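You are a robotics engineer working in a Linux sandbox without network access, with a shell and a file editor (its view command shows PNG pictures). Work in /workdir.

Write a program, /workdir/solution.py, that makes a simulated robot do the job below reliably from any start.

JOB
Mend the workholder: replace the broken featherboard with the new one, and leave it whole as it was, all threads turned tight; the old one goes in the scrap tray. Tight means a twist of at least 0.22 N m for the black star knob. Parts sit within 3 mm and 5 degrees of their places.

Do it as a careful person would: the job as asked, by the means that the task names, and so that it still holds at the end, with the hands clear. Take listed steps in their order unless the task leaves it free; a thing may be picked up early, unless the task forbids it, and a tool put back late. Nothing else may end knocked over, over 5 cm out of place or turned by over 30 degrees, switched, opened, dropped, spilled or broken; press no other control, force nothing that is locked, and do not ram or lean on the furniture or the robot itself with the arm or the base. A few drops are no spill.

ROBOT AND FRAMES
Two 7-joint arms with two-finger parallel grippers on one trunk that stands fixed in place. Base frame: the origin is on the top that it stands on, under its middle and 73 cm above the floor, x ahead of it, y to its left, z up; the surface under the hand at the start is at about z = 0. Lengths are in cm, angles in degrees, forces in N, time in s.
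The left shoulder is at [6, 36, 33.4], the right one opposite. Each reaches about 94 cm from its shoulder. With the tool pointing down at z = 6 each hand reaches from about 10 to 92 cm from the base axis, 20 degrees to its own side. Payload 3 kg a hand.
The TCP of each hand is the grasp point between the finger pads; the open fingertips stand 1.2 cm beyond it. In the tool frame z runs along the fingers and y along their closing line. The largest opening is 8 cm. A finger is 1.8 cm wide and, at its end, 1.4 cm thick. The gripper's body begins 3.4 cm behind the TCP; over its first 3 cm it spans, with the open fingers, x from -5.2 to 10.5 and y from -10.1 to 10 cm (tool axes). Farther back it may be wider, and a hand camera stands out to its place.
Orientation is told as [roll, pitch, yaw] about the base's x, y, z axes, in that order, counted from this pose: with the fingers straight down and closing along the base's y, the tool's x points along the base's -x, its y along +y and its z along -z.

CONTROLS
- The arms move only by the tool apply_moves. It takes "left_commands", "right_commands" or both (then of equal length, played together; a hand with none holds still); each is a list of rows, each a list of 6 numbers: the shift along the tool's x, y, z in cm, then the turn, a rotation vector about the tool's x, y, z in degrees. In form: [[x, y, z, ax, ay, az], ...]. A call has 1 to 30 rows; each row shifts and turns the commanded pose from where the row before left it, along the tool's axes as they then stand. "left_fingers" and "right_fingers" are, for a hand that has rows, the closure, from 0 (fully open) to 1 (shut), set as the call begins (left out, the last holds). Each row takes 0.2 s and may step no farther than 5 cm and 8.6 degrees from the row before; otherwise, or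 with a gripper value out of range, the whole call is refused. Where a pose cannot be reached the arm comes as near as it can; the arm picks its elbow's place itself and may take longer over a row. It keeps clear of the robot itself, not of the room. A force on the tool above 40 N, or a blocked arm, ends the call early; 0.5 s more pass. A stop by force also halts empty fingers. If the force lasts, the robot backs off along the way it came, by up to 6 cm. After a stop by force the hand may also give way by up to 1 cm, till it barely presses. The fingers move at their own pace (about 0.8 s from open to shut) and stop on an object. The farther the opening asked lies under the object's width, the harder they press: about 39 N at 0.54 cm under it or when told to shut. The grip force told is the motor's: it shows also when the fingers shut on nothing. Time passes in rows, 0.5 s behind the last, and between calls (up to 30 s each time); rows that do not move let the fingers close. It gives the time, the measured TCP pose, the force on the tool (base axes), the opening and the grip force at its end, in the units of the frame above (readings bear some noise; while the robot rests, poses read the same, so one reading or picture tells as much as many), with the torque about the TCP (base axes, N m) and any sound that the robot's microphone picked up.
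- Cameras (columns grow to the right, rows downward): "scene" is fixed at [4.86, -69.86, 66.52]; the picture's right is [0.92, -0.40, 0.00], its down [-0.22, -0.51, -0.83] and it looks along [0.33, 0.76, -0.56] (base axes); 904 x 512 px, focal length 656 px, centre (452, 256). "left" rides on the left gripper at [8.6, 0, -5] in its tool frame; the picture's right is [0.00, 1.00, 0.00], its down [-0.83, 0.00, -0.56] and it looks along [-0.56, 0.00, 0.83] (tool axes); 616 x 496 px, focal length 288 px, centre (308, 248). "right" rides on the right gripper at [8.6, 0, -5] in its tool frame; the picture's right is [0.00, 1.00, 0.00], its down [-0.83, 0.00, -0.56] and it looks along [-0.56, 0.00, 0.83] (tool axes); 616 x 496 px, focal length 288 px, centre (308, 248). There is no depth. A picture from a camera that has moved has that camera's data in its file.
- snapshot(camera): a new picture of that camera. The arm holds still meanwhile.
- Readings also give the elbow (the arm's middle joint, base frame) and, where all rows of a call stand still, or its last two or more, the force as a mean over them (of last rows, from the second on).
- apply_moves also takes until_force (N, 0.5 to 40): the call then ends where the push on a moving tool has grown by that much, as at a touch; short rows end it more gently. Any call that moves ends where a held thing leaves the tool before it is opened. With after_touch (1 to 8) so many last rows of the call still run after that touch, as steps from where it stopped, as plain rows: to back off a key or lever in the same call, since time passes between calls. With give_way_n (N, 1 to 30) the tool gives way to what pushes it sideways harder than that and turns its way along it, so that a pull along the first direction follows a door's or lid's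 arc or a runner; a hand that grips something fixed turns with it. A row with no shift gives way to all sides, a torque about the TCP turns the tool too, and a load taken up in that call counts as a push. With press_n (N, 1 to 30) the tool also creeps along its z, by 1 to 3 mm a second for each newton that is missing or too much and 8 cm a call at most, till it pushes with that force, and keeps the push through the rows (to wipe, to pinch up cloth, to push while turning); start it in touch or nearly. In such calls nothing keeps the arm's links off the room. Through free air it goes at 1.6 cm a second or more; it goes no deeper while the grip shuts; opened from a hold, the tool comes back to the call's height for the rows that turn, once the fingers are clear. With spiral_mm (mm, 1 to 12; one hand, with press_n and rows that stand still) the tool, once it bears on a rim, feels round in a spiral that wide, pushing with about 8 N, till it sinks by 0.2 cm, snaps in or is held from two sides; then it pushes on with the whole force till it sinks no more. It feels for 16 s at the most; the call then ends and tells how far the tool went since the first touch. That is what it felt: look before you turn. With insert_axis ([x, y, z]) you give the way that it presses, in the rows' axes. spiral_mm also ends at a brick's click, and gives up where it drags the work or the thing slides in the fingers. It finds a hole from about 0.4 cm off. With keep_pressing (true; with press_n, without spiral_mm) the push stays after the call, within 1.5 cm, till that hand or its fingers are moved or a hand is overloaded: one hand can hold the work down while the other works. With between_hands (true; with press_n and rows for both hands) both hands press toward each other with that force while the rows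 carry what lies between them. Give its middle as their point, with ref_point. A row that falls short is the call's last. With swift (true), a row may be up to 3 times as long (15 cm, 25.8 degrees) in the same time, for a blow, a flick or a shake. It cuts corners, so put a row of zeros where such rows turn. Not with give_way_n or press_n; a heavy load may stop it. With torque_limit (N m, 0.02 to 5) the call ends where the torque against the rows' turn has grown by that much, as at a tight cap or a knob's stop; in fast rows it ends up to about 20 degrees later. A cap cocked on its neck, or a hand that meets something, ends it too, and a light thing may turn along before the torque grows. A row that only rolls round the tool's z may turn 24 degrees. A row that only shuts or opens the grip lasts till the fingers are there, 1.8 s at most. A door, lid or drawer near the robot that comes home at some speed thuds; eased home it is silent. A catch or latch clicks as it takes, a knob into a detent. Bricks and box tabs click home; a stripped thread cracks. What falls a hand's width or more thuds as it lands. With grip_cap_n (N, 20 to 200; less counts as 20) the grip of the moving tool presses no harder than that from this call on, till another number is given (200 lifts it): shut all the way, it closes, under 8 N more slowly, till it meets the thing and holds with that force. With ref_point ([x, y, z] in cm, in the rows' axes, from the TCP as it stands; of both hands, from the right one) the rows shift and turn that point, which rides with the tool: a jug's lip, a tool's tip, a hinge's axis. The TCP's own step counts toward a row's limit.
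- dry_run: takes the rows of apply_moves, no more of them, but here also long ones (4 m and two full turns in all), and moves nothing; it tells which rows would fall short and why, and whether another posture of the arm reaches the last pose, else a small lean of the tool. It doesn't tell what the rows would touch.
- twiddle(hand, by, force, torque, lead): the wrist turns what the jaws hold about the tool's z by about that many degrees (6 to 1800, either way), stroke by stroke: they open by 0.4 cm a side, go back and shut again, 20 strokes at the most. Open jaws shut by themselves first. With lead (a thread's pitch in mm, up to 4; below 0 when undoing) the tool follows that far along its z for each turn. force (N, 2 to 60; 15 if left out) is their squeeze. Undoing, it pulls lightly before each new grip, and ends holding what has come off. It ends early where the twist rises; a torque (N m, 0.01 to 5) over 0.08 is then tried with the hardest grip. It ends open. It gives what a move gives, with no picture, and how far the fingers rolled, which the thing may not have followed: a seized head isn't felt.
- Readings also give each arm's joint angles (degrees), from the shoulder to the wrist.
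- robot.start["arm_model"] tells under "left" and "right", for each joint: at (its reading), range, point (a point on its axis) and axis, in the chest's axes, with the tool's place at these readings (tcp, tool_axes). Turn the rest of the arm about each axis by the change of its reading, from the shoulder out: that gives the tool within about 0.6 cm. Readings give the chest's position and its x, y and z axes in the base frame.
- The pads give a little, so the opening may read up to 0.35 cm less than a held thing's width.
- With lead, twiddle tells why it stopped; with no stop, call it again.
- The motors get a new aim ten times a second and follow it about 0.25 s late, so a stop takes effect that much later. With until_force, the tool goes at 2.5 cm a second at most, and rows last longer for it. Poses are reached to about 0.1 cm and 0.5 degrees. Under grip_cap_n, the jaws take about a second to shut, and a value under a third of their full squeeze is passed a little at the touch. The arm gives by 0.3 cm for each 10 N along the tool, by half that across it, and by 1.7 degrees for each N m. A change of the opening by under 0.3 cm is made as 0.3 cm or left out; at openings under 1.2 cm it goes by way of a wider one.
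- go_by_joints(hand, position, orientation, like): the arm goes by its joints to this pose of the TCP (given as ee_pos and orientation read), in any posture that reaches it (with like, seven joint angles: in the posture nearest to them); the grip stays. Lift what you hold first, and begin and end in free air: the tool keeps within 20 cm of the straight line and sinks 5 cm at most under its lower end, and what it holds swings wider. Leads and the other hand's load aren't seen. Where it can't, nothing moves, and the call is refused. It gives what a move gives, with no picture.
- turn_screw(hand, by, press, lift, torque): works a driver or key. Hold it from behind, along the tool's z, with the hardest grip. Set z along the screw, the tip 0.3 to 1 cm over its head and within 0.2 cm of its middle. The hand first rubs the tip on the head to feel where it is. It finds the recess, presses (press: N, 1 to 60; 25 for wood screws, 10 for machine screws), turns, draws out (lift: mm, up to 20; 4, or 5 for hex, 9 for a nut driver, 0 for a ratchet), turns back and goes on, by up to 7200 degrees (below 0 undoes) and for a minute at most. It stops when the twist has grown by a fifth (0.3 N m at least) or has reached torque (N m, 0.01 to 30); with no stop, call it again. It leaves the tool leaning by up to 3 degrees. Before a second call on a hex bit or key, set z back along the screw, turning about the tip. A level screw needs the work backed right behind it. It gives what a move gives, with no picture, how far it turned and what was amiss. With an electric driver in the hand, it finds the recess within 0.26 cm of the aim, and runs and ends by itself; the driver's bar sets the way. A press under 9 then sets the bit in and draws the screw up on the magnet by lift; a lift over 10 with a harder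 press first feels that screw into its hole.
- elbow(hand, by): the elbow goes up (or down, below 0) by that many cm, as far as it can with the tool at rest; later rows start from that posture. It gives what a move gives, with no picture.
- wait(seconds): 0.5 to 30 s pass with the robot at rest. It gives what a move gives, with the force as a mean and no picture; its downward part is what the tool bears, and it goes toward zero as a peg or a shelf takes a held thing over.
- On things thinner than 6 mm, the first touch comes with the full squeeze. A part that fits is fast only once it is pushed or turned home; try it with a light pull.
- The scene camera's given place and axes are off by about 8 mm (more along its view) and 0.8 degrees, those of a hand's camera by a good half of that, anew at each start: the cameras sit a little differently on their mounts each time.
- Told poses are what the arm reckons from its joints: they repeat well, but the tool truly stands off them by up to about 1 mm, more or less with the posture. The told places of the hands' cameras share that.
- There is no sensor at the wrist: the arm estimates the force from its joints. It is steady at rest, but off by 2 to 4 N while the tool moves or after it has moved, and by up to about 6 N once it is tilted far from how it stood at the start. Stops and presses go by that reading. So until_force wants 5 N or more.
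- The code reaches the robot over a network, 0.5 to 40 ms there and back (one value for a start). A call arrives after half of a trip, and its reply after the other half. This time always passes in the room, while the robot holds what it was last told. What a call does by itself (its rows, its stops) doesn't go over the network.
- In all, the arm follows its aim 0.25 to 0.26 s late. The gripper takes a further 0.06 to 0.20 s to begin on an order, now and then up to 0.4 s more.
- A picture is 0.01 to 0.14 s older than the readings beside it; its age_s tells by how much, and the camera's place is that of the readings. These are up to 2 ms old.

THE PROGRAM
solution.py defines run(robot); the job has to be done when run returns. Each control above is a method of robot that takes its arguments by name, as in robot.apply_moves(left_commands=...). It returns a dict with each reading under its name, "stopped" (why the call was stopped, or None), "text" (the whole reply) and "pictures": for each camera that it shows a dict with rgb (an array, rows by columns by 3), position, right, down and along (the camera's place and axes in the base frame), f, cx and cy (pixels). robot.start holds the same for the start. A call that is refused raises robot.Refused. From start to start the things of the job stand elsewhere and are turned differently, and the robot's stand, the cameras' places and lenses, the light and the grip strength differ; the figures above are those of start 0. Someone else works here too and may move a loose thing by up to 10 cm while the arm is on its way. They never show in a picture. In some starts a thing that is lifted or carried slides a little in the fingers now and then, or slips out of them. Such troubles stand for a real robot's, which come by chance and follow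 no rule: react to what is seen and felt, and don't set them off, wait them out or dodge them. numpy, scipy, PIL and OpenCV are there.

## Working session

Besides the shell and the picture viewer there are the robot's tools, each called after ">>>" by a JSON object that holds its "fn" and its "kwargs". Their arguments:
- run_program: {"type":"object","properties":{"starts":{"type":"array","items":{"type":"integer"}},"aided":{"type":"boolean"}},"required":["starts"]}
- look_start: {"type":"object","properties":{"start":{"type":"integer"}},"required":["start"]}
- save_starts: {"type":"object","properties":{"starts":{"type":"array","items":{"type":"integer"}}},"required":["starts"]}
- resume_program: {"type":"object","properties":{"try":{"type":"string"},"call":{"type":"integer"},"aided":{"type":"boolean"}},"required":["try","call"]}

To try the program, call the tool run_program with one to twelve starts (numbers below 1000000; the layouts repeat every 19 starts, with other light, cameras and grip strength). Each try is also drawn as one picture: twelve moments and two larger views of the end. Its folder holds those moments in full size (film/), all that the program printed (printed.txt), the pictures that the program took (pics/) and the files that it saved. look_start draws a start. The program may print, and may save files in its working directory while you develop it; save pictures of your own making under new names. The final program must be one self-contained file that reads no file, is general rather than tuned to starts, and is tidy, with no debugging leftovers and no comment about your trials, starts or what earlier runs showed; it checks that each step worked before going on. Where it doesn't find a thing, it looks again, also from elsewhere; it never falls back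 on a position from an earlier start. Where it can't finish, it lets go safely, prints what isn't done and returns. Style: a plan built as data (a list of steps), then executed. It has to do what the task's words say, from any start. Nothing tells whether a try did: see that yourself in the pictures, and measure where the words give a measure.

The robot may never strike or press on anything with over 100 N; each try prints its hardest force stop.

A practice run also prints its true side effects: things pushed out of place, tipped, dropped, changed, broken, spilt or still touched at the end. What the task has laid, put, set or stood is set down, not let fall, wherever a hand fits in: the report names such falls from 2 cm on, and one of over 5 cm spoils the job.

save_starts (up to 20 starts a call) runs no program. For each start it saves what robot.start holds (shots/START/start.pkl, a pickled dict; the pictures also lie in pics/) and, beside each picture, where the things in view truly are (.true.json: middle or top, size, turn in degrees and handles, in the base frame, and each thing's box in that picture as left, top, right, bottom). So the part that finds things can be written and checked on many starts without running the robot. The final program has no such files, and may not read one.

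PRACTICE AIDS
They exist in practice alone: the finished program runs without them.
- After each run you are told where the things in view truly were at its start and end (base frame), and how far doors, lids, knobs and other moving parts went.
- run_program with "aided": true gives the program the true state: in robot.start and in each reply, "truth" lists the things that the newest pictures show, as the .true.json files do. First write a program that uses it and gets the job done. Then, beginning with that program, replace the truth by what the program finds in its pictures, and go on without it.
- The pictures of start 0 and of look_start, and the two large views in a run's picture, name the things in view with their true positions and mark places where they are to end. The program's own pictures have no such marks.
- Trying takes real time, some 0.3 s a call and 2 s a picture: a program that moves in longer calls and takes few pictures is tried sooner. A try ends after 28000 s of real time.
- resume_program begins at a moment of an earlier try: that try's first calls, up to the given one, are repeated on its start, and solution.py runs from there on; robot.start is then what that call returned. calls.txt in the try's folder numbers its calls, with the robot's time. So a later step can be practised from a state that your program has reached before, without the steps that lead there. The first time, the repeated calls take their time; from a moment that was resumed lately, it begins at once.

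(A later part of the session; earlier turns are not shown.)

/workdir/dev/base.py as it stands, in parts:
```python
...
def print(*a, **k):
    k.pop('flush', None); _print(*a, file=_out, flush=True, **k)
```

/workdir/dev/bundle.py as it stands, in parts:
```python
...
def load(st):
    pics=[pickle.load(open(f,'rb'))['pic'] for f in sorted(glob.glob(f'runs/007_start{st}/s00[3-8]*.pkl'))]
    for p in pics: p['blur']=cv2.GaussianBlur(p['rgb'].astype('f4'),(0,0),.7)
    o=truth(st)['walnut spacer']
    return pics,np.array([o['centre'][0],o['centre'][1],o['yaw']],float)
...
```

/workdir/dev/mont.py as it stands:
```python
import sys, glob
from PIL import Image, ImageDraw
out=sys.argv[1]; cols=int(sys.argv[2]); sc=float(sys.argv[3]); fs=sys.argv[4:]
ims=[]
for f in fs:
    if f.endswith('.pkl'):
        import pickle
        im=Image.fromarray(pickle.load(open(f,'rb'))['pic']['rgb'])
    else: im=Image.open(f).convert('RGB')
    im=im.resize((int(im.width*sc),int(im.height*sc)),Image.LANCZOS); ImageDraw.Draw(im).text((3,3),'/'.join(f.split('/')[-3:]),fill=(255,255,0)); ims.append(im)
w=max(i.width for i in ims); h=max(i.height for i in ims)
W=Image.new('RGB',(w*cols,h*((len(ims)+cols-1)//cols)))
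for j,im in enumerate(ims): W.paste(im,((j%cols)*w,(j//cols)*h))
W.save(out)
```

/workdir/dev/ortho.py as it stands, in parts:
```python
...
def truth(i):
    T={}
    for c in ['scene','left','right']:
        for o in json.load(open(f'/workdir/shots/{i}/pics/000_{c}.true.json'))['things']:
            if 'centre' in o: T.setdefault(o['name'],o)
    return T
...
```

```bash
cd /workdir && cat > dev/src/a_geometry.py <<'E'
"""Mend the workholder: swap the broken featherboard for the new one.

Lengths are in cm, angles in degrees and forces in N. A pose is a 4 x 4 matrix.
A part's own frame lies on its underside, midway between its holes, with x toward
the feathers. The workholder's frame lies on the table, midway between the studs.
"""
import itertools
from dataclasses import dataclass, field

import cv2
import numpy as np
from scipy.spatial.transform import Rotation


# ---------------------------------------------------------------- geometry

def pose(x=0.0, y=0.0, z=0.0, yaw=0.0, pitch=0.0, roll=0.0):
    result = np.eye(4)
    result[:3, :3] = Rotation.from_euler("xyz", (roll, pitch, yaw), degrees=True).as_matrix()
    result[:3, 3] = x, y, z
    return result


def twists(steps):
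    """Poses from rows of a shift and a rotation vector."""
    steps = np.asarray(steps, float)
    result = np.tile(np.eye(4), steps.shape[:-1] + (1, 1))
    result[..., :3, :3] = Rotation.from_rotvec(steps[..., 3:], degrees=True).as_matrix()
    result[..., :3, 3] = steps[..., :3]
    return result


def step_between(start, end):
    """The shift and the rotation vector that lead from start to end, in start's axes."""
    step = inverse(start) @ end
    return np.r_[step[:3, 3], Rotation.from_matrix(step[:3, :3]).as_rotvec(degrees=True)]


def inverse(frame):
    return np.linalg.inv(frame)


def placed(frame, points):
    return np.asarray(points) @ frame[:3, :3].T + frame[:3, 3]


def shifted(frame, x=0.0, y=0.0, z=0.0):
    return pose(x, y, z) @ frame


def unit(vectors):
    return vectors / np.linalg.norm(vectors, axis=-1, keepdims=True)


def heading(vector):
    return float(np.degrees(np.arctan2(vector[1], vector[0])))


def wrapped(angle, period=360.0):
    return (angle + period / 2) % period - period / 2


def lean(frame):
    """The angle between a frame's z and straight up."""
    return float(np.degrees(np.arccos(np.clip(frame[2, 2], -1, 1))))


def apart(first, second):
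    """The level distance between two poses."""
    return float(np.linalg.norm(first[:2, 3] - second[:2, 3]))


def rectangle(x0, x1, y0, y1):
    return np.array([(x0, y0), (x1, y0), (x1, y1), (x0, y1)], float)


def circle(radius, x=0.0, y=0.0, count=24, ripple=0.0):
    """A round outline, or with a ripple a six-pointed star."""
    angle = np.arange(count) * 2 * np.pi / count
    reach = radius + ripple * np.cos(6 * angle)
    return np.c_[x + reach * np.cos(angle), y + reach * np.sin(angle)]


def along_outline(outline, spacing):
    """Points, tangents and outward normals round an anticlockwise outline."""
    points, tangents = [], []
    for start, end in zip(outline, np.roll(outline, -1, axis=0)):
        count = int(np.ceil(np.linalg.norm(end - start) / spacing))
        points.extend(start + (end - start) * (i + 0.5) / count for i in range(count))
        tangents.extend([unit(end - start)] * count)
    tangents = np.array(tangents)
    return np.array(points), tangents, tangents[:, ::-1] * (1, -1)


def at_height(points, z):
    return np.c_[points, np.full(len(points), float(z))]


def block(outline, low, high):
    """A convex prism as rows (normal, offset); inside, normal . point + offset < 0."""
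    points, _, normals = along_outline(outline, 1e9)
    sides = np.c_[at_height(normals, 0), -(normals * points).sum(1)]
    return np.vstack([sides, (0, 0, 1, -high), (0, 0, -1, low)])


def blocks_at(frame, blocks):
    back = inverse(frame)
    return [planes @ back for planes in blocks]


def clearance(points, blocks):
    """How far the points keep outside the blocks; below 0 they cut into one."""
    gaps = [(points @ planes[:, :3].T + planes[:, 3]).max(1).min() for planes in blocks]
    return min(gaps, default=np.inf)


# ---------------------------------------------------------------- shapes

class Shape:
    """What the cameras and the planner know of a rigid thing."""

    def __init__(self):
        self.edges = np.zeros((0, 4, 3))   # point, tangent, normals of the two faces
        self.skin = np.zeros((0, 2, 3))    # point, normal: where its colour shows
        self.blocks = []

    def line(self, outline, z, up=1, spacing=0.5, walled=False):
        """Adds an edge that runs round an outline on a face, or round the face."""
        points, tangents, normals = along_outline(outline, spacing)
        cap = np.tile((0.0, 0.0, up), (len(points), 1))
        wall = at_height(normals, 0) if walled else cap
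        edges = np.stack([at_height(points, z), at_height(tangents, 0), cap, wall], 1)
        self.edges = np.concatenate([self.edges, edges])
        return self

    def paint(self, points, normals):
        skin = np.stack(np.broadcast_arrays(points, np.asarray(normals, float)), 1)
        self.skin = np.concatenate([self.skin, skin])
        return self

    def prism(self, outline, low, high, spacing=0.5, core=None, painted=None):
        """Adds a prism; core is a convex stand-in for its outline, painted its coloured line."""
        self.line(outline, high, 1, spacing, True).line(outline, low, -1, spacing, True)
        self.blocks.append(block(outline if core is None else core, low, high))
        if painted is not None:
            points, _, _ = along_outline(painted, 4 * spacing)
            self.paint(at_height(points, high), (0, 0, 1)).paint(at_height(points, low), (0, 0, -1))
        return self

    def holes(self, places, radius, low, high):
        for x in places:
            rim = circle(radius, x, count=12)
            self.line(rim, high).line(rim, low, -1)
        return self

    def add(self, other, frame):
        """Takes in another shape's edges and blocks."""
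        edges = other.edges @ frame[:3, :3].T
        edges[:, 0] += frame[:3, 3]
        self.edges = np.concatenate([self.edges, edges])
        self.blocks += blocks_at(frame, other.blocks)
        return self

    def points(self, frame):
        return placed(frame, self.edges[:, 0])


STUDS = (-4.0, 4.0)
STUD_TOP = 8.35
PITCH = 0.125


def board_shape():
    outline = np.array([(-6.5, -2.7), (10.65, -2.7), (13.35, 2.7), (-6.5, 2.7)])
    shape = Shape().prism(outline, 0, 1.4, painted=rectangle(-5.7, 6.0, -1.7, 1.7))
    return shape.holes(STUDS, 0.45, 0, 1.4)


def spacer_shape():
    shape = Shape().prism(rectangle(-6, 6, -2, 2), 0, 2, painted=rectangle(-5.3, 5.3, -1.2, 1.2))
    return shape.holes(STUDS, 0.45, 0, 2)


def washer_shape():
    shape = Shape().prism(circle(1.4), 0, 0.8, core=circle(1.45, count=8), painted=circle(1, count=10))
    points, _, normals = along_outline(circle(1.4, count=10), 1)
    return shape.paint(at_height(points, 0.4), at_height(normals, 0)).holes([0], 0.5, 0, 0.8)


def knob_shape():
    star = circle(1.84, count=48, ripple=0.28)
    shape = Shape().prism(star, 1.45, 2.66, core=circle(2.15, count=6), painted=circle(1.2, count=12))
    hub = circle(1.0, count=12)
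    shape.line(hub, 0, -1, walled=True).blocks.append(block(hub, 0, 1.45))
    points, _, normals = along_outline(circle(1.6, count=10), 2)
    return shape.paint(at_height(points, 2.05), at_height(normals, 0))


def plate_shape():
    shape = Shape().prism(rectangle(-9, 16, -6, 6), 0, 1.8, 0.7, painted=rectangle(-8.3, 15.3, -5.7, 5.4))
    shape.line(rectangle(5.5, 11.55, -5.42, -3.6), 1.8, spacing=0.4)
    for x, y in itertools.product((-7.5, 14.53), (-4.5, 4.5)):
        shape.line(circle(0.4, x, y, 10), 1.8)
    return shape


def tray_shape():
    shape = Shape().prism(rectangle(-12, 12, -5.5, 5.5), 0, 3, 0.8)
    floor, _, _ = along_outline(rectangle(-10.5, 10.5, -4, 4), 2)
    return shape.paint(at_height(floor, 2), (0, 0, 1))
E
cat > dev/colstat.py <<'E'
import pickle, glob, sys, numpy as np, cv2
sys.path.insert(0,'dev'); sys.path.insert(0,'dev/src')
from a_geometry import *
from ortho import truth
np.set_printoptions(precision=2,suppress=True,linewidth=220)
def col(pic,W):
    d=W-pic['position']; z=d@pic['along']; x=pic['f']*(d@pic['right'])/z+pic['cx']; y=pic['f']*(d@pic['down'])/z+pic['cy']
    ok=(z>1)&(x>0)&(x<615)&(y>0)&(y<340)
    if ok.sum()<3: return None
    im=cv2.GaussianBlur(pic['rgb'].astype('f4'),(0,0),1.2)
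    return np.median(im[y[ok].astype(int),x[ok].astype(int)],0)
def ch(c): 
    l=np.log(c+4.); return np.array([l[0]-l[1],l[2]-l[1],l.mean()])
for st in (0,1,2,3,4,5,6,7,8,9,11,13):
    T=truth(st); fr=lambda n:pose(*T[n]['centre'][:2],0,T[n]['yaw'])
    W=fr('walnut spacer')
    pts={'plate':placed(W,[(x,y,1.8) for x in (-4,0,3,13) for y in (-5,5)]),'orange':placed(W,[(x,y,6.6) for x in (-1,0,1) for y in (-1,0,1)]),'knob':placed(W,[(x+a,0,10.1) for x in (-4,4) for a in (-.4,0,.4)]),
     'new':placed(fr('new featherboard'),[(x,y,1.4) for x in (-6,-4,-2,2) for y in (-1,1)]),'tray':placed(fr('scrap tray'),[(x,y,.4) for x in (-6,0,6) for y in (-2,0,2)]),
     'leaf':placed(fr('featherboard leaflet'),[(x,y,z) for x in np.arange(-18,19,3.) for y,z in ((-8,3),(-6,7))])}
    for f in sorted(glob.glob(f'runs/007_start{st}/s00[0136]*.pkl')):
        p=pickle.load(open(f,'rb'))['pic']
        t=np.median(np.log(p['rgb'][:340].reshape(-1,3)+4.)@np.array([[1,-1,0],[0,-1,1],[1/3,1/3,1/3]]).T,0)
        print(st,f[-15:-4].split('/')[-1][:4],'tab',t,' '.join(f'{k}{ch(c)-t}' for k,P in pts.items() if (c:=col(p,P)) is not None))
E
python3 dev/colstat.py
```

```text
0 s000 tab [ 0.26 -0.27  4.18] plate[-0.32  0.02 -0.02] orange[ 0.35 -0.16  0.17] knob[-0.14  0.17 -0.19] tray[ 0.31  0.06 -0.35] leaf[-0.12  0.08  0.59]
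0 s001 tab [ 0.21 -0.21  4.98] plate[-0.35 -0.07 -0.93] orange[-0.08  0.1  -1.2 ] knob[-0.08  0.11 -1.27] new[-0.13 -0.03  0.44] tray[ 0.07 -0.07 -1.04] leaf[-0.06  0.05 -0.06]
0 s003 tab [ 0.25 -0.26  4.18] plate[-0.32 -0.01 -0.49] orange[ 0.58 -0.49 -0.19] knob[-0.12  0.15 -0.59] tray[ 0.67  0.   -0.52] leaf[-0.11  0.07  0.59]
0 s006 tab [ 0.25 -0.26  4.23] plate[-0.3   0.03 -0.32] orange[ 0.5  -0.31 -0.04] knob[-0.1   0.15 -0.62] leaf[-0.12  0.08  0.74]
1 s000 tab [ 0.28 -0.27  4.11] plate[-0.17  0.01 -0.01] orange[ 0.46 -0.28  0.26] knob[-0.11  0.16 -0.14] new[-0.17  0.02  1.23] tray[ 0.28 -0.02 -0.22] leaf[-0.13  0.09  0.79]
1 s001 tab [ 0.18 -0.2   4.74] plate[-0.37 -0.04 -0.8 ] orange[ 0.54 -0.49 -0.54] knob[-0.13  0.13 -1.05] new[-0.07 -0.05  0.52] tray[ 0.51 -0.01 -0.95] leaf[-0.11  0.06  0.06]
1 s003 tab [ 0.28 -0.27  4.19] plate[ 0.   -0.02 -0.41] orange[ 0.54 -0.4  -0.14] knob[-0.14  0.16 -0.54] new[-0.15  0.01  1.  ] tray[ 0.4   0.02 -0.65] leaf[-0.05  0.09  0.31]
1 s006 tab [ 0.27 -0.26  4.25] plate[-0.31  0.03 -0.43] orange[ 0.27 -0.04 -0.57] knob[-0.13  0.12 -0.74] leaf[-0.08  0.08  0.39]
2 s000 tab [ 0.29 -0.24  4.37] plate[-0.37 -0.01  0.11] orange[ 0.48 -0.19  0.33] knob[-0.14  0.15 -0.04] new[-0.13 -0.02  0.99] tray[ 0.19 -0.05 -0.22] leaf[-0.13  0.1   0.79]
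2 s001 tab [ 0.29 -0.27  4.65] plate[-0.39 -0.08 -0.38] new[-0.07 -0.04  0.54]
2 s003 tab [ 0.29 -0.24  4.5 ] plate[-0.36 -0.01 -0.38] orange[ 0.57 -0.47 -0.32] knob[-0.13  0.13 -0.81] new[-0.09 -0.02  0.82] tray[ 0.63  0.01 -0.45] leaf[-0.13  0.08  0.56]
2 s006 tab [ 0.29 -0.24  4.62] plate[-0.27  0.04 -0.54] orange[ 0.45 -0.07 -0.63] knob[-0.1   0.16 -0.84] leaf[-0.13  0.09  0.48]Traceback (most recent call last):
  File "/workdir/dev/colstat.py", line 18, in <module>
    'new':placed(fr('new featherboard'),[(x,y,1.4) for x in (-6,-4,-2,2) for y in (-1,1)]),'tray':placed(fr('scrap tray'),[(x,y,.4) for x in (-6,0,6) for y in (-2,0,2)]),
                                                                                                         ~~^^^^^^^^^^^^^^
  File "/workdir/dev/colstat.py", line 15, in <lambda>
    T=truth(st); fr=lambda n:pose(*T[n]['centre'][:2],0,T[n]['yaw'])
                                   ~^^^
KeyError: 'scrap tray'
```

```bash
cd /workdir && cat > dev/data.py <<'E'
import pickle, glob
def load(pattern): return [pickle.load(open(f,'rb')) for f in sorted(glob.glob('/workdir/runs/'+pattern))]
def things(snaps):
    T={}
    for s in snaps:
        for o in s['read'].get('truth',[]):
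            if 'centre' in o: T.setdefault(o['name'],o)
    return T
E
sed -i "s/T=truth(st);/T=things(load(f'007_start{st}\/*.pkl'));/; s/^from ortho import truth/from data import */" dev/colstat.py; python3 dev/colstat.py | tail -n 36 | sed 's/  */ /g' | awk 'NR%4!=3'
```

```text
3 s000 tab [ 0.27 -0.26 4.19] plate[-0.35 -0.02 -0.17] orange[ 0.59 -0.4 0.01] knob[-0.13 0.14 -0.39] new[-0.27 0.14 1.16] tray[ 0.15 0.07 -0.22] leaf[-0.1 0.08 0.48]
3 s001 tab [ 0.23 -0.2 4.96] plate[-0.33 -0.08 -0.98] orange[ 0.12 -0.06 -1.14] knob[-0.06 0.11 -1.24] new[-0.18 -0. 0.48] tray[ 0.08 -0.06 -0.96] leaf[-0.05 0.04 -0.16]
3 s006 tab [ 0.26 -0.26 4.26] plate[-0.31 0. -0.4 ] orange[ 0.53 -0.37 -0.12] knob[-0.11 0.15 -0.66] leaf[-0.09 0.08 0.49]
4 s000 tab [ 0.31 -0.28 4.24] plate[-0.39 -0.02 0.02] orange[-0.09 0.07 -0.21] knob[-0.15 0.16 -0.22] new[-0.11 -0.01 0.95] tray[ 0.38 0.04 -0.19] leaf[-0.15 0.11 0.86]
4 s001 tab [ 0.24 -0.24 4.47] plate[-0.23 0.01 -0.07] orange[ 0.49 -0.29 0.21] knob[-0.12 0.13 -0.25] new[-0.06 -0.04 0.73] leaf[-0.1 0.1 0.63]
4 s006 tab [ 0.3 -0.28 4.36] plate[-0.28 0.05 -0.27] orange[ 0.44 -0.19 -0.3 ] knob[-0.13 0.14 -0.53] new[-0.07 -0.03 0.65] leaf[-0.15 0.12 0.81]
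5 s000 tab [ 0.26 -0.3 4.23] plate[-0.34 0.01 -0.02] orange[ 0.54 -0.49 0.36] knob[-0.13 0.16 -0.24] tray[ 0.23 0.01 -0.09] leaf[-0.1 0.08 0.61]
5 s001 tab [ 0.24 -0.26 4.61] new[-0.08 -0.03 0.53]
5 s006 tab [ 0.25 -0.3 4.15] plate[-0.27 0.02 -0.55] orange[ 0.59 -0.7 0.04] knob[-0.11 0.15 -0.67] leaf[-0.07 0.09 0.55]
6 s000 tab [ 0.29 -0.29 4.33] plate[-0.37 -0. -0.04] orange[ 0.19 0.01 -0.09] knob[-0.15 0.15 -0.2 ] tray[ 0.63 0. -0.73] leaf[-0.13 0.1 0.69]
6 s001 tab [ 0.26 -0.24 4.74] plate[-0.35 -0.11 -0.76] orange[ 0.67 -0.67 -0.58] knob[-0.02 0.04 -1.13] new[-0.06 -0.05 0.46] leaf[-0.07 0.03 0.14]
6 s006 tab [ 0.28 -0.28 4.32] plate[-0.31 0. -0.38] orange[ 0.49 -0.35 -0.11] knob[-0.13 0.14 -0.65] leaf[-0.11 0.08 0.58]
7 s000 tab [ 0.27 -0.31 4.62] plate[-0.31 0.02 -0.05] orange[ 0.3 -0.16 0.29] knob[-0.13 0.14 -0.14] new[-0.25 0.12 0.79] tray[ 0.49 -0.02 -0.53] leaf[-0.11 0.09 0.35]
7 s001 tab [ 0.17 -0.2 5.04] new[-0.13 -0.02 0.4 ]
7 s006 tab [ 0.27 -0.32 4.55] plate[-0.33 0.02 -0.41] orange[ 0.35 -0.18 -0.5 ] knob[-0.13 0.15 -0.69] leaf[-0.1 0.11 0.49]
8 s000 tab [ 0.31 -0.31 4.34] plate[-0.31 -0.02 0.02] orange[ 0.43 -0.25 0.2 ] knob[-0.14 0.15 -0.16] new[-0.1 -0.01 0.96] tray[ 0.01 -0. -0.21] leaf[-0.13 0.08 0.74]
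8 s001 tab [ 0.23 -0.25 4.66] plate[-0.29 -0.08 -0.48] orange[ 0.61 -0.57 -0.25] knob[-0.1 0.09 -0.77] new[-0.07 -0.03 0.54] tray[ 0.41 -0.14 -1.21] leaf[-0.1 0.05 0.36]
8 s006 tab [ 0.3 -0.31 4.48] plate[-0.3 -0. -0.44] orange[ 0.52 -0.32 -0.3 ] knob[-0.12 0.13 -0.71] leaf[-0.1 0.08 0.35]
9 s000 tab [ 0.28 -0.24 4.4 ] plate[-0.29 -0.08 -0.01] orange[ 0.54 -0.44 0.21] knob[-0.15 0.17 -0.22] tray[ 0.48 0.02 -0.42] leaf[-0.13 0.1 0.8 ]
9 s001 tab [ 0.28 -0.25 4.8 ] plate[-0.22 -0.1 -0.29] orange[ 0.56 -0.47 -0.09] knob[-0.09 0.11 -0.55] new[-0.26 -0.02 0.66] leaf[-0.08 0.08 0.48]
9 s006 tab [ 0.27 -0.23 4.52] plate[-0.27 0.05 -0.41] orange[ 0.46 -0.2 -0.31] knob[-0.14 0.14 -0.65] leaf[-0.12 0.1 0.74]
11 s000 tab [ 0.29 -0.29 4.33] plate[-0.36 -0.07 -0.26] orange[ 0.58 -0.6 0.1 ] knob[-0.13 0.14 -0.37] new[-0.08 -0. 0.78] leaf[-0.1 0.07 0.75]
11 s001 tab [ 0.21 -0.24 4.77] 
11 s006 tab [ 0.29 -0.3 4.44] plate[-0.32 0. -0.56] orange[ 0.49 -0.18 -0.4 ] knob[-0.12 0.14 -0.61] new[-0.08 -0. 0.65] leaf[-0.08 0.06 0.29]
13 s000 tab [ 0.25 -0.26 4.8 ] plate[-0.33 0.01 -0.13] orange[ 0.41 -0.24 0.14] knob[-0.14 0.15 -0.26] new[-0.24 0.01 0.67] tray[ 0.36 0. -0.55] leaf[-0.11 0.07 0.26]
13 s001 tab [ 0.2 -0.24 4.84] new[-0.06 -0.05 0.4 ]
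13 s006 tab [ 0.24 -0.26 4.63] plate[-0.27 0.04 -0.28] orange[ 0.5 -0.02 -0.35] knob[-0.14 0.13 -0.63] leaf[-0.11 0.09 0.45]
```

```bash
cd /workdir && python3 dev/mont.py m.png 4 0.75 runs/007_start{3,4,6,7,9,11}/s00[01]*.pkl
```

```text
(no output)
```

View /workdir/m.png

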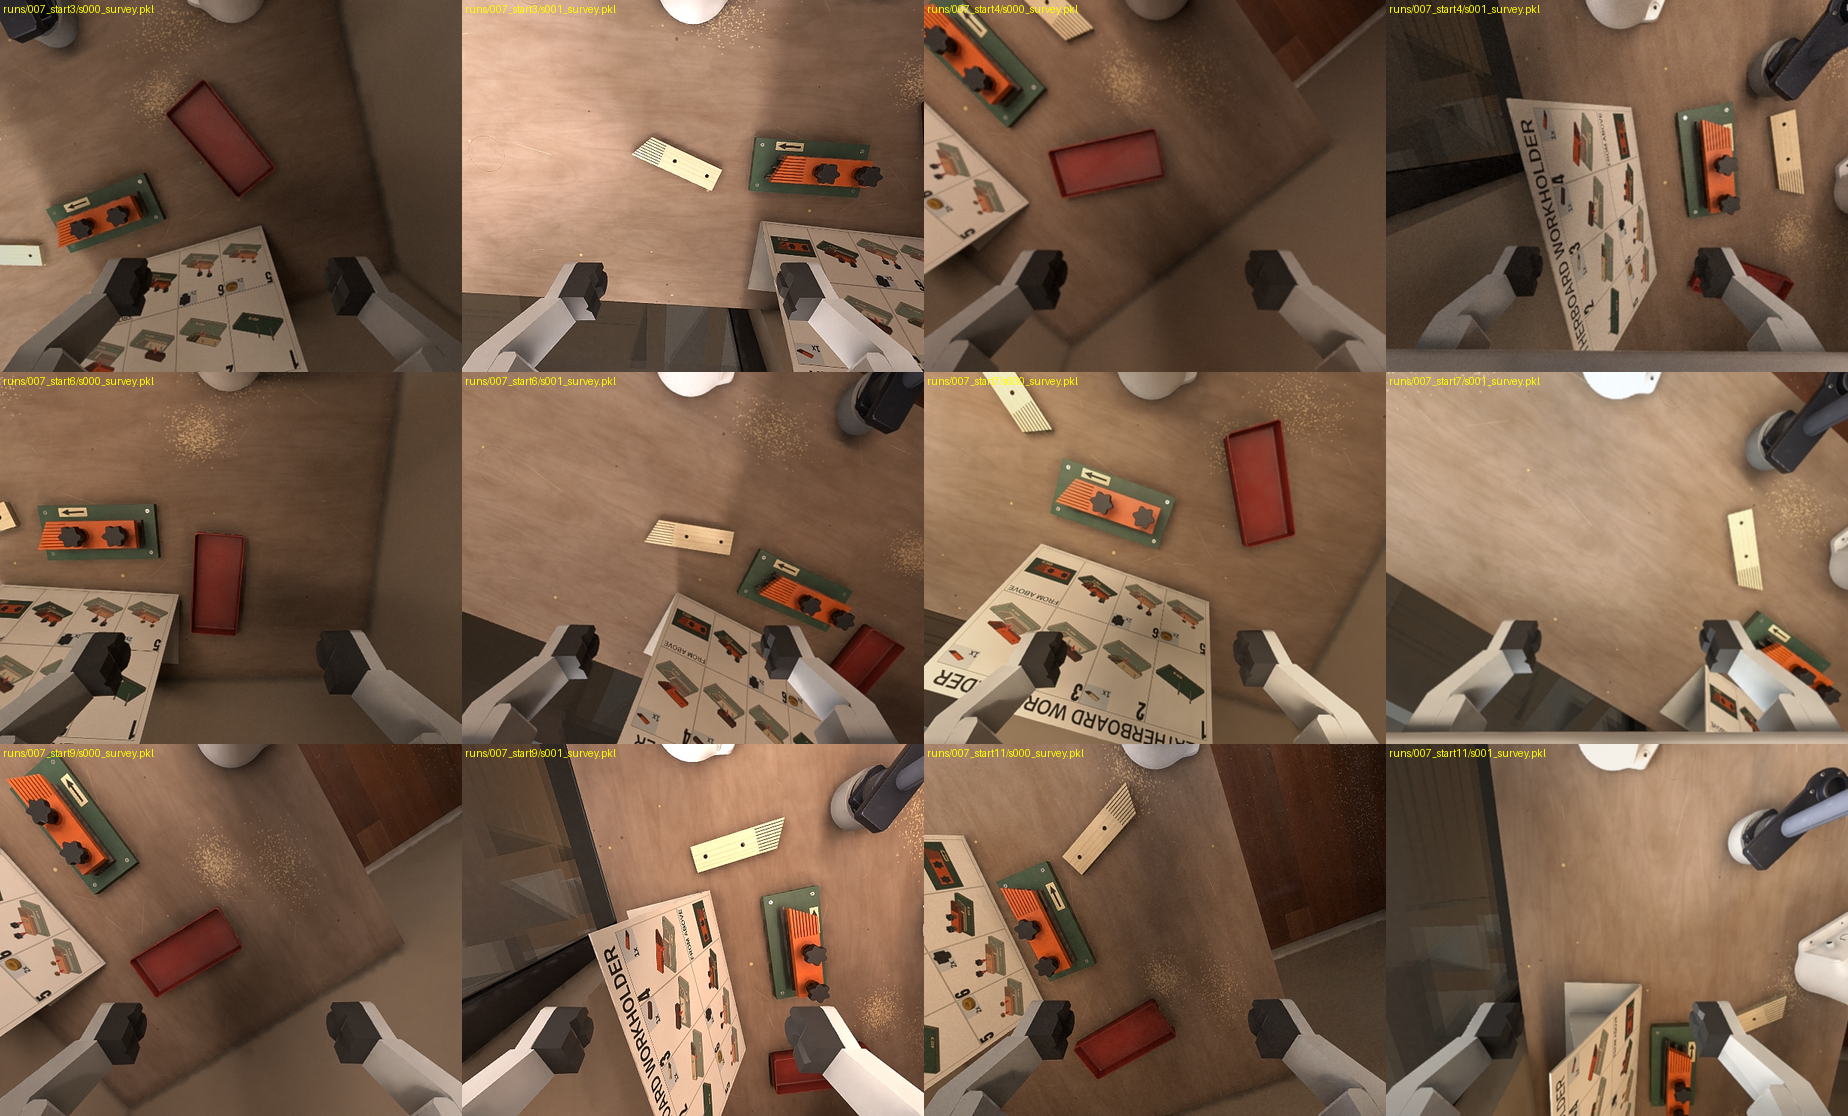

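```bash
cd /workdir && cat >> dev/src/a_geometry.py <<'E'


def leaflet_shape():
    tent = Shape().prism(np.array([(-9.65, 0), (9.65, 0), (3.4, 26.5)]), -21, 21, 1.5)
    shape = Shape().add(tent, pose(yaw=90, roll=90))
    for foot, top in (((-9.65, 0), (3.4, 26.5)), ((9.65, 0), (3.4, 26.5))):
        slope = np.subtract(top, foot)
        normal = np.sign(foot[0]) * unit(np.array([0, slope[1], -slope[0]]))
        for share in (0.04, 0.2, 0.4, 0.6, 0.8):
            shape.paint([(x, *(foot + share * slope)) for x in (-20.4, -10, 0, 10, 20.4)], normal)
        shape.line(np.array([(-21, foot[0]), (21, foot[0])]), 0, spacing=1.5)
        shape.edges[-56:, 2:] = normal
    return shape


@dataclass(frozen=True)
class Kind:
    """A sort of thing: its shape, its colour and its symmetry."""
    shape: Shape
    red: tuple            # range of log(red / green)
    blue: tuple           # range of log(blue / green)
    light: tuple          # range of log(brightness / that of the surroundings)
    period: float = 360.0  # the turn about z that leaves it as it was

    @property
    def size(self):
        """How far it reaches from its origin."""
        return float(np.linalg.norm(self.shape.edges[:, 0, :2], axis=1).max())


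ANY = (-9.0, 9.0)
PLATE = Kind(plate_shape(), (-0.3, 0.08), (-0.45, -0.1), ANY)
LEAFLET = Kind(leaflet_shape(), (0.0, 0.2), (-0.25, 0.0), (-0.15, 9.0))
TRAY = Kind(tray_shape(), (0.45, 1.6), (-0.45, 0.0), ANY, 180)
NEW_BOARD = Kind(board_shape(), (-0.05, 0.3), (-0.5, -0.05), (0.25, 9.0))
OLD_BOARD = Kind(board_shape(), (0.1, 0.33), (-0.33, -0.1), (-9.0, 0.3))
ORANGE_BOARD = Kind(board_shape(), (0.5, 1.6), (-1.6, -0.3), ANY)
SPACER = Kind(spacer_shape(), (0.33, 0.75), (-0.45, -0.1), (-9.0, 0.2), 180)
WASHER = Kind(washer_shape(), (0.15, 0.8), (-3.0, -0.6), ANY, 0)
KNOB = Kind(knob_shape(), (-0.05, 0.22), (-0.22, 0.1), (-9.0, -0.15), 60)
E
cat > dev/src/b_vision.py <<'E'


# ---------------------------------------------------------------- vision

DIRECTIONS = 8
SLACKS = np.array([0, 1, 2, 4, 7, 12])   # pixels by which an edge may be off
COARSE = 4                               # pixels in a cell of the depth map


class View:
    """A picture made ready for matching, with the place of its camera."""

    def __init__(self, picture, camera):
        self.camera = camera
        self.focal = picture["f"]
        self.centre = np.array([picture["cx"], picture["cy"]]) - 0.5
        rgb = picture["rgb"].astype(np.float32)
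        self.height, self.width = rgb.shape[:2]
        self.image = cv2.GaussianBlur(rgb, (0, 0), 0.7)
        self.edges = self.edge_maps(np.log(rgb + 25))
        tones = np.log(cv2.GaussianBlur(rgb, (0, 0), 1.5) + 4)
        light = tones.mean(2)
        small = cv2.resize(light * 45, None, fx=0.25, fy=0.25, interpolation=cv2.INTER_AREA)
        around = cv2.resize(cv2.medianBlur(small.astype(np.uint8), 41), light.shape[::-1]) / 45
        self.tones = (tones[..., 0] - tones[..., 1], tones[..., 2] - tones[..., 1], light - around)
        self.tints = {}
        self.veil([])

    @staticmethod
    def edge_maps(image):
        """How clearly an edge of each direction runs within each slack of each pixel."""
        y, x = np.mgrid[-6:7, -6:7].astype(np.float32)
        slopes = []
        for angle in np.arange(DIRECTIONS) * np.pi / DIRECTIONS:
            along = x * np.cos(angle) + y * np.sin(angle)
            across = y * np.cos(angle) - x * np.sin(angle)
            kernel = across * np.exp(-0.5 * (across ** 2 + (along / 2.2) ** 2))
            slope = cv2.filter2D(image, -1, (kernel / (kernel * across).sum()).astype(np.float32))
            slopes.append(np.sqrt((slope ** 2).sum(2)))
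        slopes = np.array(slopes)
        strength = np.maximum(slopes - np.roll(slopes, DIRECTIONS // 2, 0), 0) ** 2
        maps = (255 * strength / (strength + 0.03 ** 2)).astype(np.uint8)
        discs = [cv2.getStructuringElement(cv2.MORPH_ELLIPSE, (2 * r + 1, 2 * r + 1)) for r in SLACKS]
        return np.array([[cv2.blur(cv2.dilate(m, disc), (r | 1, r | 1)) for m in maps]
                         for r, disc in zip(SLACKS, discs)])

    def tint(self, kind):
        """How well each pixel has the colour of a kind, from 0 to 1."""
        if id(kind) not in self.tints:
            fit = 1.0
            for tone, (low, high), soft in zip(self.tones, (kind.red, kind.blue, kind.light), (0.1, 0.15, 0.4)):
                fit = fit * np.clip(1 - np.maximum(low - tone, tone - high) / soft, 0, 1)
            self.tints[id(kind)] = fit.astype(np.float32)
        return self.tints[id(kind)]

    def veil(self, blocks):
        """Notes how far the camera sees before one of these blocks is in the way."""
        rows, columns = np.mgrid[0:self.height:COARSE, 0:self.width:COARSE] + (COARSE - 1) / 2
        rays = np.dstack([(columns - self.centre[0]) / self.focal,
                          (rows - self.centre[1]) / self.focal, np.ones(rows.shape)])
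        depth = np.full(rows.shape, 1e4, np.float32)
        for planes in blocks:
            planes = planes @ self.camera
            rate = rays @ planes[:, :3].T + 1e-9
            reach = -planes[:, 3] / rate
            enter = np.where(rate < 0, reach, 0).max(2)
            leave = np.where(rate > 0, reach, np.inf).min(2)
            depth = np.where(leave > np.maximum(enter, 0), np.minimum(depth, enter), depth)
        self.depth = cv2.erode(depth.astype(np.float32), np.ones((3, 3), np.uint8))
        return self

    def pixels(self, x, y, z):
        """Column, row and visibility of points in the camera's axes."""
        scale = self.focal / np.maximum(z, 0.5)
        column, row = x * scale + self.centre[0], y * scale + self.centre[1]
        inside = (z > 0.5) & (column > 3) & (column < self.width - 4) & (row > 3) & (row < self.height - 4)
        column, row = np.where(inside, column, 0), np.where(inside, row, 0)
        cell = self.depth[row.astype(int) // COARSE, column.astype(int) // COARSE]
        return column, row, inside & (z < cell + 0.3 + 0.04 * z)

    def project(self, poses, features):
        """Camera coordinates of each feature's point at each pose, and whether it faces the camera."""
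        frames = (inverse(self.camera) @ poses).astype(np.float32)
        turn, shift = frames[:, :3, :3], frames[:, :3, 3:]
        points = features[:, 0].astype(np.float32)
        eye = -(turn * shift).sum(1)
        facing = False
        for normals in features[:, len(features[0]) // 2:].transpose(1, 0, 2):
            facing = facing | (eye @ normals.T > (normals * points).sum(1))
        return (turn @ points.T + shift).transpose(1, 0, 2), turn, facing

    def tint_sums(self, kind, poses):
        place, _, facing = self.project(poses, kind.shape.skin)
        column, row, seen = self.pixels(*place)
        seen &= facing
        fit = self.tint(kind)[(row + 0.5).astype(int), (column + 0.5).astype(int)]
        return np.array([(fit * seen).sum(1), seen.sum(1)])

    def edge_sums(self, edges, poses, slack):
        (x, y, z), turn, facing = self.project(poses, edges)
        column, row, seen = self.pixels(x, y, z)
        seen &= facing
        dx, dy, dz = (turn @ edges[:, 1].T.astype(np.float32)).transpose(1, 0, 2)
        angle = np.arctan2(dy * z - y * dz, dx * z - x * dz)
        direction = np.rint(angle * (DIRECTIONS / np.pi)).astype(int) % DIRECTIONS
        wanted = slack * self.focal / max(float(np.median(z[:, 0])), 3.0)
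        maps = self.edges[np.abs(SLACKS - wanted).argmin()]
        fit = maps[direction, (row + 0.5).astype(int), (column + 0.5).astype(int)]
        return np.array([(fit * seen).sum(1) / 255, seen.sum(1), facing.sum(1)])

    def share_seen(self, kind, frame):
        _, seen, facing = self.edge_sums(kind.shape.edges, frame[None], 0)[:, 0]
        return seen / max(facing, 1)

    def matches(self, edges, frame, reach):
        """The edges in view, each with the miss in pixels to the edge that the picture has near it.

        Gives their points in the camera's axes, the change of each miss with that
        point, the misses and their weights.
        """
        place, turn, facing = self.project(frame[None], edges)
        place = place[:, 0].T.astype(float)
        column, row, seen = self.pixels(*place.T)
        seen &= facing[0]
        place, pixel = place[seen], np.c_[column, row][seen]
        if not len(place):
            return place, place, np.zeros(0), np.zeros(0)
        way = edges[seen, 1] @ turn[0].T
        along = unit(way[:, :2] * place[:, 2:] - place[:, :2] * way[:, 2:] + 1e-9)
        across = along[:, ::-1] * (1, -1)
        offsets = np.arange(-reach - 1, reach + 1.1, 0.5)
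        profile = 0
        for side in (-1.5, 0, 1.5):
            line = (pixel + side * along)[:, None] + offsets[:, None] * across[:, None]
            profile = profile + cv2.remap(self.image, line.astype(np.float32), None, cv2.INTER_LINEAR,
                                          borderMode=cv2.BORDER_REPLICATE) / 3
        slope = np.linalg.norm(profile[:, 2:] - profile[:, :-2], axis=2)
        before, here, after = slope[:, :-2], slope[:, 1:-1], slope[:, 2:]
        contrast = (here / (profile.mean((1, 2))[:, None] + 40)) ** 2
        clear = contrast / (contrast + 0.05 ** 2)
        worth = clear * (here >= before) * (here >= after) * np.exp(-(offsets[2:-2] / reach) ** 2)
        pick = np.arange(len(place)), worth.argmax(1)
        bend = np.minimum(before[pick] - 2 * here[pick] + after[pick], -1e-6)
        miss = offsets[2:-2][pick[1]] + 0.25 * np.clip((before[pick] - after[pick]) / bend, -1, 1)
        lever = np.c_[across, -(across * place[:, :2]).sum(1) / place[:, 2]] * self.focal / place[:, 2:]
        return place, lever, miss, clear[pick] * (worth[pick] > 0)


def nudged(poses, steps):
    """Poses shifted along the outer axes and turned about their own origins."""
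    moves = twists(steps)
    result = moves @ poses
    result[..., :3, 3] = poses[..., :3, 3] + moves[..., :3, 3]
    return result


def in_batches(function, poses):
    return np.concatenate([function(poses[i:i + 4000]) for i in range(0, len(poses), 4000)], axis=-1)


def tint_match(views, kind, poses):
    fit, seen = sum(in_batches(lambda some: view.tint_sums(kind, some), poses) for view in views)
    return fit / np.maximum(seen, 2)


def edge_match(views, kind, poses, slack=0.0, stride=1):
    """The share of a kind's edges that the views bear out; little counts of what is mostly hidden."""
    edges = kind.shape.edges[::stride]
    sums = [in_batches(lambda some: view.edge_sums(edges, some, slack), poses) for view in views]
    fit, seen, facing = sum(sums)
    return fit / np.maximum(seen, 0.55 * facing / len(views) + 1)


def rating(views, kind, poses, slack=0.0, stride=1, coloured=True):
    tint = tint_match(views, kind, poses) if coloured else 1.0
    return edge_match(views, kind, poses, slack, stride) * np.sqrt(np.minimum(tint / 0.8, 1))


def refine(views, shape, frame, freedom, reaches=(4, 3, 2, 2), mount_freedom=None):
    """Fits a pose to the edges; with mount_freedom also the place of the camera on its hand.

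    A freedom tells how far each of three shifts and three turns may be off.
    Gives the pose and the camera's correction, which the views have taken on.
    """
    limits = np.r_[freedom, np.zeros(6) if mount_freedom is None else mount_freedom] + 1e-5
    total, correction = np.zeros(12), np.eye(4)
    for reach in reaches:
        levers, misses, weights = [], [], []
        for view in views:
            place, lever, miss, weight = view.matches(shape.edges, frame, reach)
            outer = lever @ view.camera[:3, :3].T
            arm = placed(view.camera, place) - frame[:3, 3]
            levers.append(np.c_[outer, np.radians(np.cross(arm, outer)),
                                -lever, -np.radians(np.cross(place, lever))])
            misses.append(miss)
            weights.append(weight)
        levers, misses, weights = np.vstack(levers), np.concatenate(misses), np.concatenate(weights)
        step = np.zeros(12)
        for tolerance in (reach, reach / 2, reach / 3, reach / 4):
            trust = weights / (1 + ((misses - levers @ step) / tolerance) ** 2)
            step = np.linalg.solve((levers.T * trust) @ levers + np.diag(limits ** -2),
                                   (levers.T * trust) @ misses - total / limits ** 2)
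        total += step
        frame = nudged(frame, step[:6])
        if mount_freedom is not None:
            correction = correction @ twists(step[6:])
            for view in views:
                view.camera = view.camera @ twists(step[6:])
    return frame, correction


def best_distinct(poses, scores, size, cell, count):
    """The best poses, only one of each bunch."""
    order = np.argsort(-scores)[:30 * count]
    best = poses[order]
    keys = np.rint(np.c_[best[:, :3, 3], size * best[:, :3, 0], size * best[:, :3, 2]] / cell)
    first = np.sort(np.unique(keys, axis=0, return_index=True)[1])
    return best[first[:count]]


def search(views, kind, guesses, spread, freedom, coloured=True):
    """The best pose within spread (three shifts, three turns) of any guess, and its rating."""
    spread, slack = np.array(spread, float), max(spread[:3])
    if coloured:
        tints = tint_match(views, kind, guesses)
        guesses = guesses[np.argsort(-tints)[:min(max((tints > 0.3).sum(), 1), 60000)]]
    chance = np.random.default_rng(0)
    poses = guesses
    for count, stride in ((300, 3), (100, 2), (40, 1), (6, 1)):
        scores = rating(views, kind, poses, slack, stride, coloured)
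        poses = best_distinct(poses, scores, kind.size, 2.5 * slack + 0.2, count)
        if count > 6:
            steps = chance.uniform(-1, 1, (len(poses), 30, 6)) * spread
            steps[:, 0] = 0
            poses = nudged(np.repeat(poses, 30, axis=0), steps.reshape(-1, 6))
            spread, slack = spread * 0.55, slack * 0.5
    poses = np.array([refine(views, kind.shape, frame, freedom)[0] for frame in poses])
    scores = rating(views, kind, poses, coloured=coloured)
    return poses[scores.argmax()], float(scores.max())


def lying_about(views, kind, centre, radius, rests=(np.eye(4),), step=None):
    """The best pose of a thing that rests within radius of centre, and its rating."""
    step = step or float(np.clip(radius / 20, 0.3, 0.25 + kind.size / 12))
    turn = min(np.degrees(1.6 * step / kind.size), 20.0)
    line = np.arange(-radius, radius + step / 2, step)
    spots = np.array([(x, y) for x in line for y in line if x * x + y * y <= radius * radius + 1e-6])
    spots = at_height(spots + centre[:2], 0)
    guesses = []
    for rest in rests:
        period = kind.period if abs(rest[2, 2]) > 0.99 else 360.0
        yaws = np.linspace(0, period, max(int(period / turn), 1), endpoint=False)
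        near = spots[coloured_near(views, kind, spots + (0, 0, placed(rest, kind.shape.skin[:, 0])[:, 2].mean()))]
        frames = np.tile([pose(yaw=yaw) @ rest for yaw in yaws], (len(near), 1, 1, 1))
        frames[..., :3, 3] += near[:, None]
        guesses.append(frames.reshape(-1, 4, 4))
    guesses = np.concatenate(guesses)
    if not len(guesses):
        return pose(*centre[:2]), 0.0
    spread = (0.6 * step, 0.6 * step, 0, 0, 0, 0.6 * turn)
    return search(views, kind, guesses, spread, (1, 1, 0, 0, 0, 5))


def coloured_near(views, kind, points):
    """Whether a kind's colour shows near each point, or the point is hidden in a view that nearly holds it."""
    found = np.zeros(len(points), bool)
    for view in views:
        place = placed(inverse(view.camera), points).T
        column, row, seen = view.pixels(*place)
        width = int(np.clip(kind.size * view.focal / np.median(np.abs(place[2])), 3, 151))
        near = cv2.blur(view.tint(kind), (width, width))[row.astype(int), column.astype(int)]
        found |= (column > 0) & (near > 0.12)
    return found
E
cat > dev/lib.py <<'E'
import glob
exec(''.join(open(f).read() for f in sorted(glob.glob('/workdir/dev/src/[ab]_*.py'))))
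import sys; sys.path.insert(0,'/workdir/dev')
from data import *
np.set_printoptions(precision=2,suppress=True,linewidth=220)
NOM=np.eye(4); NOM[:3,:3]=np.c_[[0,1,0],[-.8284,0,-.5602],[-.5602,0,.8284]]; NOM[:3,3]=[8.6,0,-5]
def told(p):
    T=np.eye(4); T[:3,:3]=Rotation.from_matrix(np.c_[p['right'],p['down'],p['along']]).as_matrix(); T[:3,3]=p['position']; return T
def fingers(w): return [block(rectangle(-1.3,1.3,*sorted((s*w/2,s*14))),-4,1.4) for s in (-1,1)]
def mkview(s,mount=np.eye(4),extra=()):
    p=s['pic']; v=View(p,told(p)@mount); v.tool=told(p)@inverse(NOM); v.rgb=p['rgb']
    v.fing=blocks_at(v.tool,fingers(s['read'][s['hand']+'_grip_width'])) if s['hand']!='scene' else []
    return v.veil(v.fing+list(extra))
def draw(v,items,sc=1,gamma=1):
    im=cv2.resize((255*(v.rgb/255.)**gamma).astype('u1'),None,fx=sc,fy=sc,interpolation=cv2.INTER_CUBIC)
    for shape,fr in items:
        pl,_,fa=v.project(fr[None],shape.edges); c,r,se=v.pixels(*pl[:,0])
        for a,b in np.c_[c,r][se&fa[0]]: cv2.circle(im,(int((a+.5)*sc),int((b+.5)*sc)),1 if sc>1 else 0,(0,255,255),-1)
    return im
def save(ims,cols,f='/workdir/m.png'):
    h=max(i.shape[0] for i in ims); w=max(i.shape[1] for i in ims)
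    W=np.zeros((h*((len(ims)+cols-1)//cols),w*cols,3),'u1')
    for j,i in enumerate(ims): W[j//cols*h:j//cols*h+i.shape[0],j%cols*w:j%cols*w+i.shape[1]]=i
    cv2.imwrite(f,W[...,::-1])
def tpose(o):
    n=o['name']; T=pose(*o['centre'][:2],o['foot_top_z'][0],o['yaw'])
    if n.endswith('featherboard'): T=T@pose(-3.4)
    if 'tray' in n: T=T@pose(yaw=90)
    return T
def err(T,F,period=360): 
    d=step_between(T,F); return np.r_[d[:3],wrapped(heading(F[:,0])-heading(T[:,0]),period or 1e-9)]
E
cat > dev/t1.py <<'E'
from lib import *
import time
ims=[]
for st in map(int,sys.argv[1:]):
    S=load(f'007_start{st}/*.pkl'); T=things(S); V=[mkview(s) for s in S[:2]]; items=[]
    for n,k in (('walnut spacer',PLATE),('featherboard leaflet',LEAFLET),('scrap tray',TRAY),('new featherboard',NEW_BOARD)):
        t=time.time(); G=tpose(T[n]); G[2,3]=0
        R=[lying_about([v],k,np.array([45,0,0.]),85) for v in V]
        F,sc=max(R,key=lambda r:r[1]); items.append((k.shape,F))
        print(st,n,'%.1fs'%(time.time()-t),[(round(s,2),err(G,f,k.period)[[0,1,3]].round(1).tolist()) for f,s in R])
    ims+=[draw(v,items) for v in V]
save(ims,3,f'/tmp/m{sys.argv[1]}.png')
E
export OMP_NUM_THREADS=1 OPENBLAS_NUM_THREADS=1; (python3 dev/t1.py 0 3 4 > /tmp/a.txt & python3 dev/t1.py 7 9 11 > /tmp/b.txt; wait; cat /tmp/a.txt /tmp/b.txt)
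```

```text
0 walnut spacer 3.0s [(0.71, [0.2, -0.8, -0.7]), (0.87, [-0.7, -0.4, 0.4])]
0 featherboard leaflet 2.7s [(0.8, [0.1, -0.2, -0.8]), (0.86, [34.5, 23.6, -177.7])]
0 scrap tray 0.7s [(0.94, [-0.2, 0.5, -0.2]), (0.04, [5.4, -6.1, -33.9])]
0 new featherboard 4.8s [(0.64, [4.1, 0.2, 176.1]), (0.98, [0.0, 0.5, 0.2])]
3 walnut spacer 1.6s [(0.89, [-0.4, 0.0, 0.3]), (0.87, [-0.4, 0.2, -0.1])]
3 featherboard leaflet 1.9s [(0.99, [-0.5, 0.2, 0.4]), (0.99, [44.7, 27.2, -177.2])]
3 scrap tray 0.4s [(0.84, [0.1, 0.6, 0.4]), (0.0, [2.2, -25.8, -20.0])]
3 new featherboard 3.6s [(0.52, [-39.9, 1.2, -159.0]), (0.99, [-0.3, 0.2, -0.4])]
4 walnut spacer 1.4s [(0.94, [0.5, -0.5, 0.0]), (0.65, [-0.3, 0.5, -0.0])]
4 featherboard leaflet 2.0s [(0.72, [-10.4, 0.0, 179.9]), (0.77, [-0.4, -0.1, -0.4])]
4 scrap tray 0.5s [(0.85, [-0.4, -0.2, 0.3]), (0.19, [22.2, -22.9, -69.4])]
4 new featherboard 3.0s [(0.73, [5.7, 0.6, -179.9]), (0.83, [0.1, -0.9, -0.8])]
7 walnut spacer 3.0s [(0.88, [0.2, 0.5, 0.2]), (0.52, [11.2, 15.8, 113.6])]
7 featherboard leaflet 2.1s [(0.88, [0.1, 0.6, -0.0]), (0.5, [28.9, -50.5, -38.7])]
7 scrap tray 0.5s [(0.83, [0.5, -0.6, -0.2]), (0.21, [-65.2, -35.1, 56.2])]
7 new featherboard 4.4s [(0.9, [0.3, -0.6, 0.6]), (0.86, [0.1, -0.5, 0.7])]
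9 walnut spacer 1.1s [(0.82, [-0.1, 0.2, 0.2]), (0.75, [0.6, -0.2, -0.7])]
9 featherboard leaflet 1.6s [(0.84, [-9.9, 0.8, -179.6]), (0.81, [0.8, 0.0, 0.2])]
9 scrap tray 0.7s [(0.89, [0.1, 0.6, -0.2]), (0.48, [6.8, -6.5, 88.9])]
9 new featherboard 3.1s [(0.6, [-10.3, -42.6, 87.2]), (0.89, [-0.1, 0.9, 0.1])]
11 walnut spacer 1.9s [(0.82, [-0.2, 0.1, 0.1]), (0.77, [-0.2, 0.7, 0.1])]
11 featherboard leaflet 1.9s [(0.96, [0.1, 0.6, -0.2]), (0.84, [-0.4, 0.5, 0.1])]
11 scrap tray 0.5s [(0.83, [0.1, 0.3, -0.1]), (0.0, [9.2, -61.7, 34.0])]
11 new featherboard 3.8s [(0.97, [-0.1, -0.0, 0.3]), (0.59, [-35.3, 2.9, -124.8])]
```

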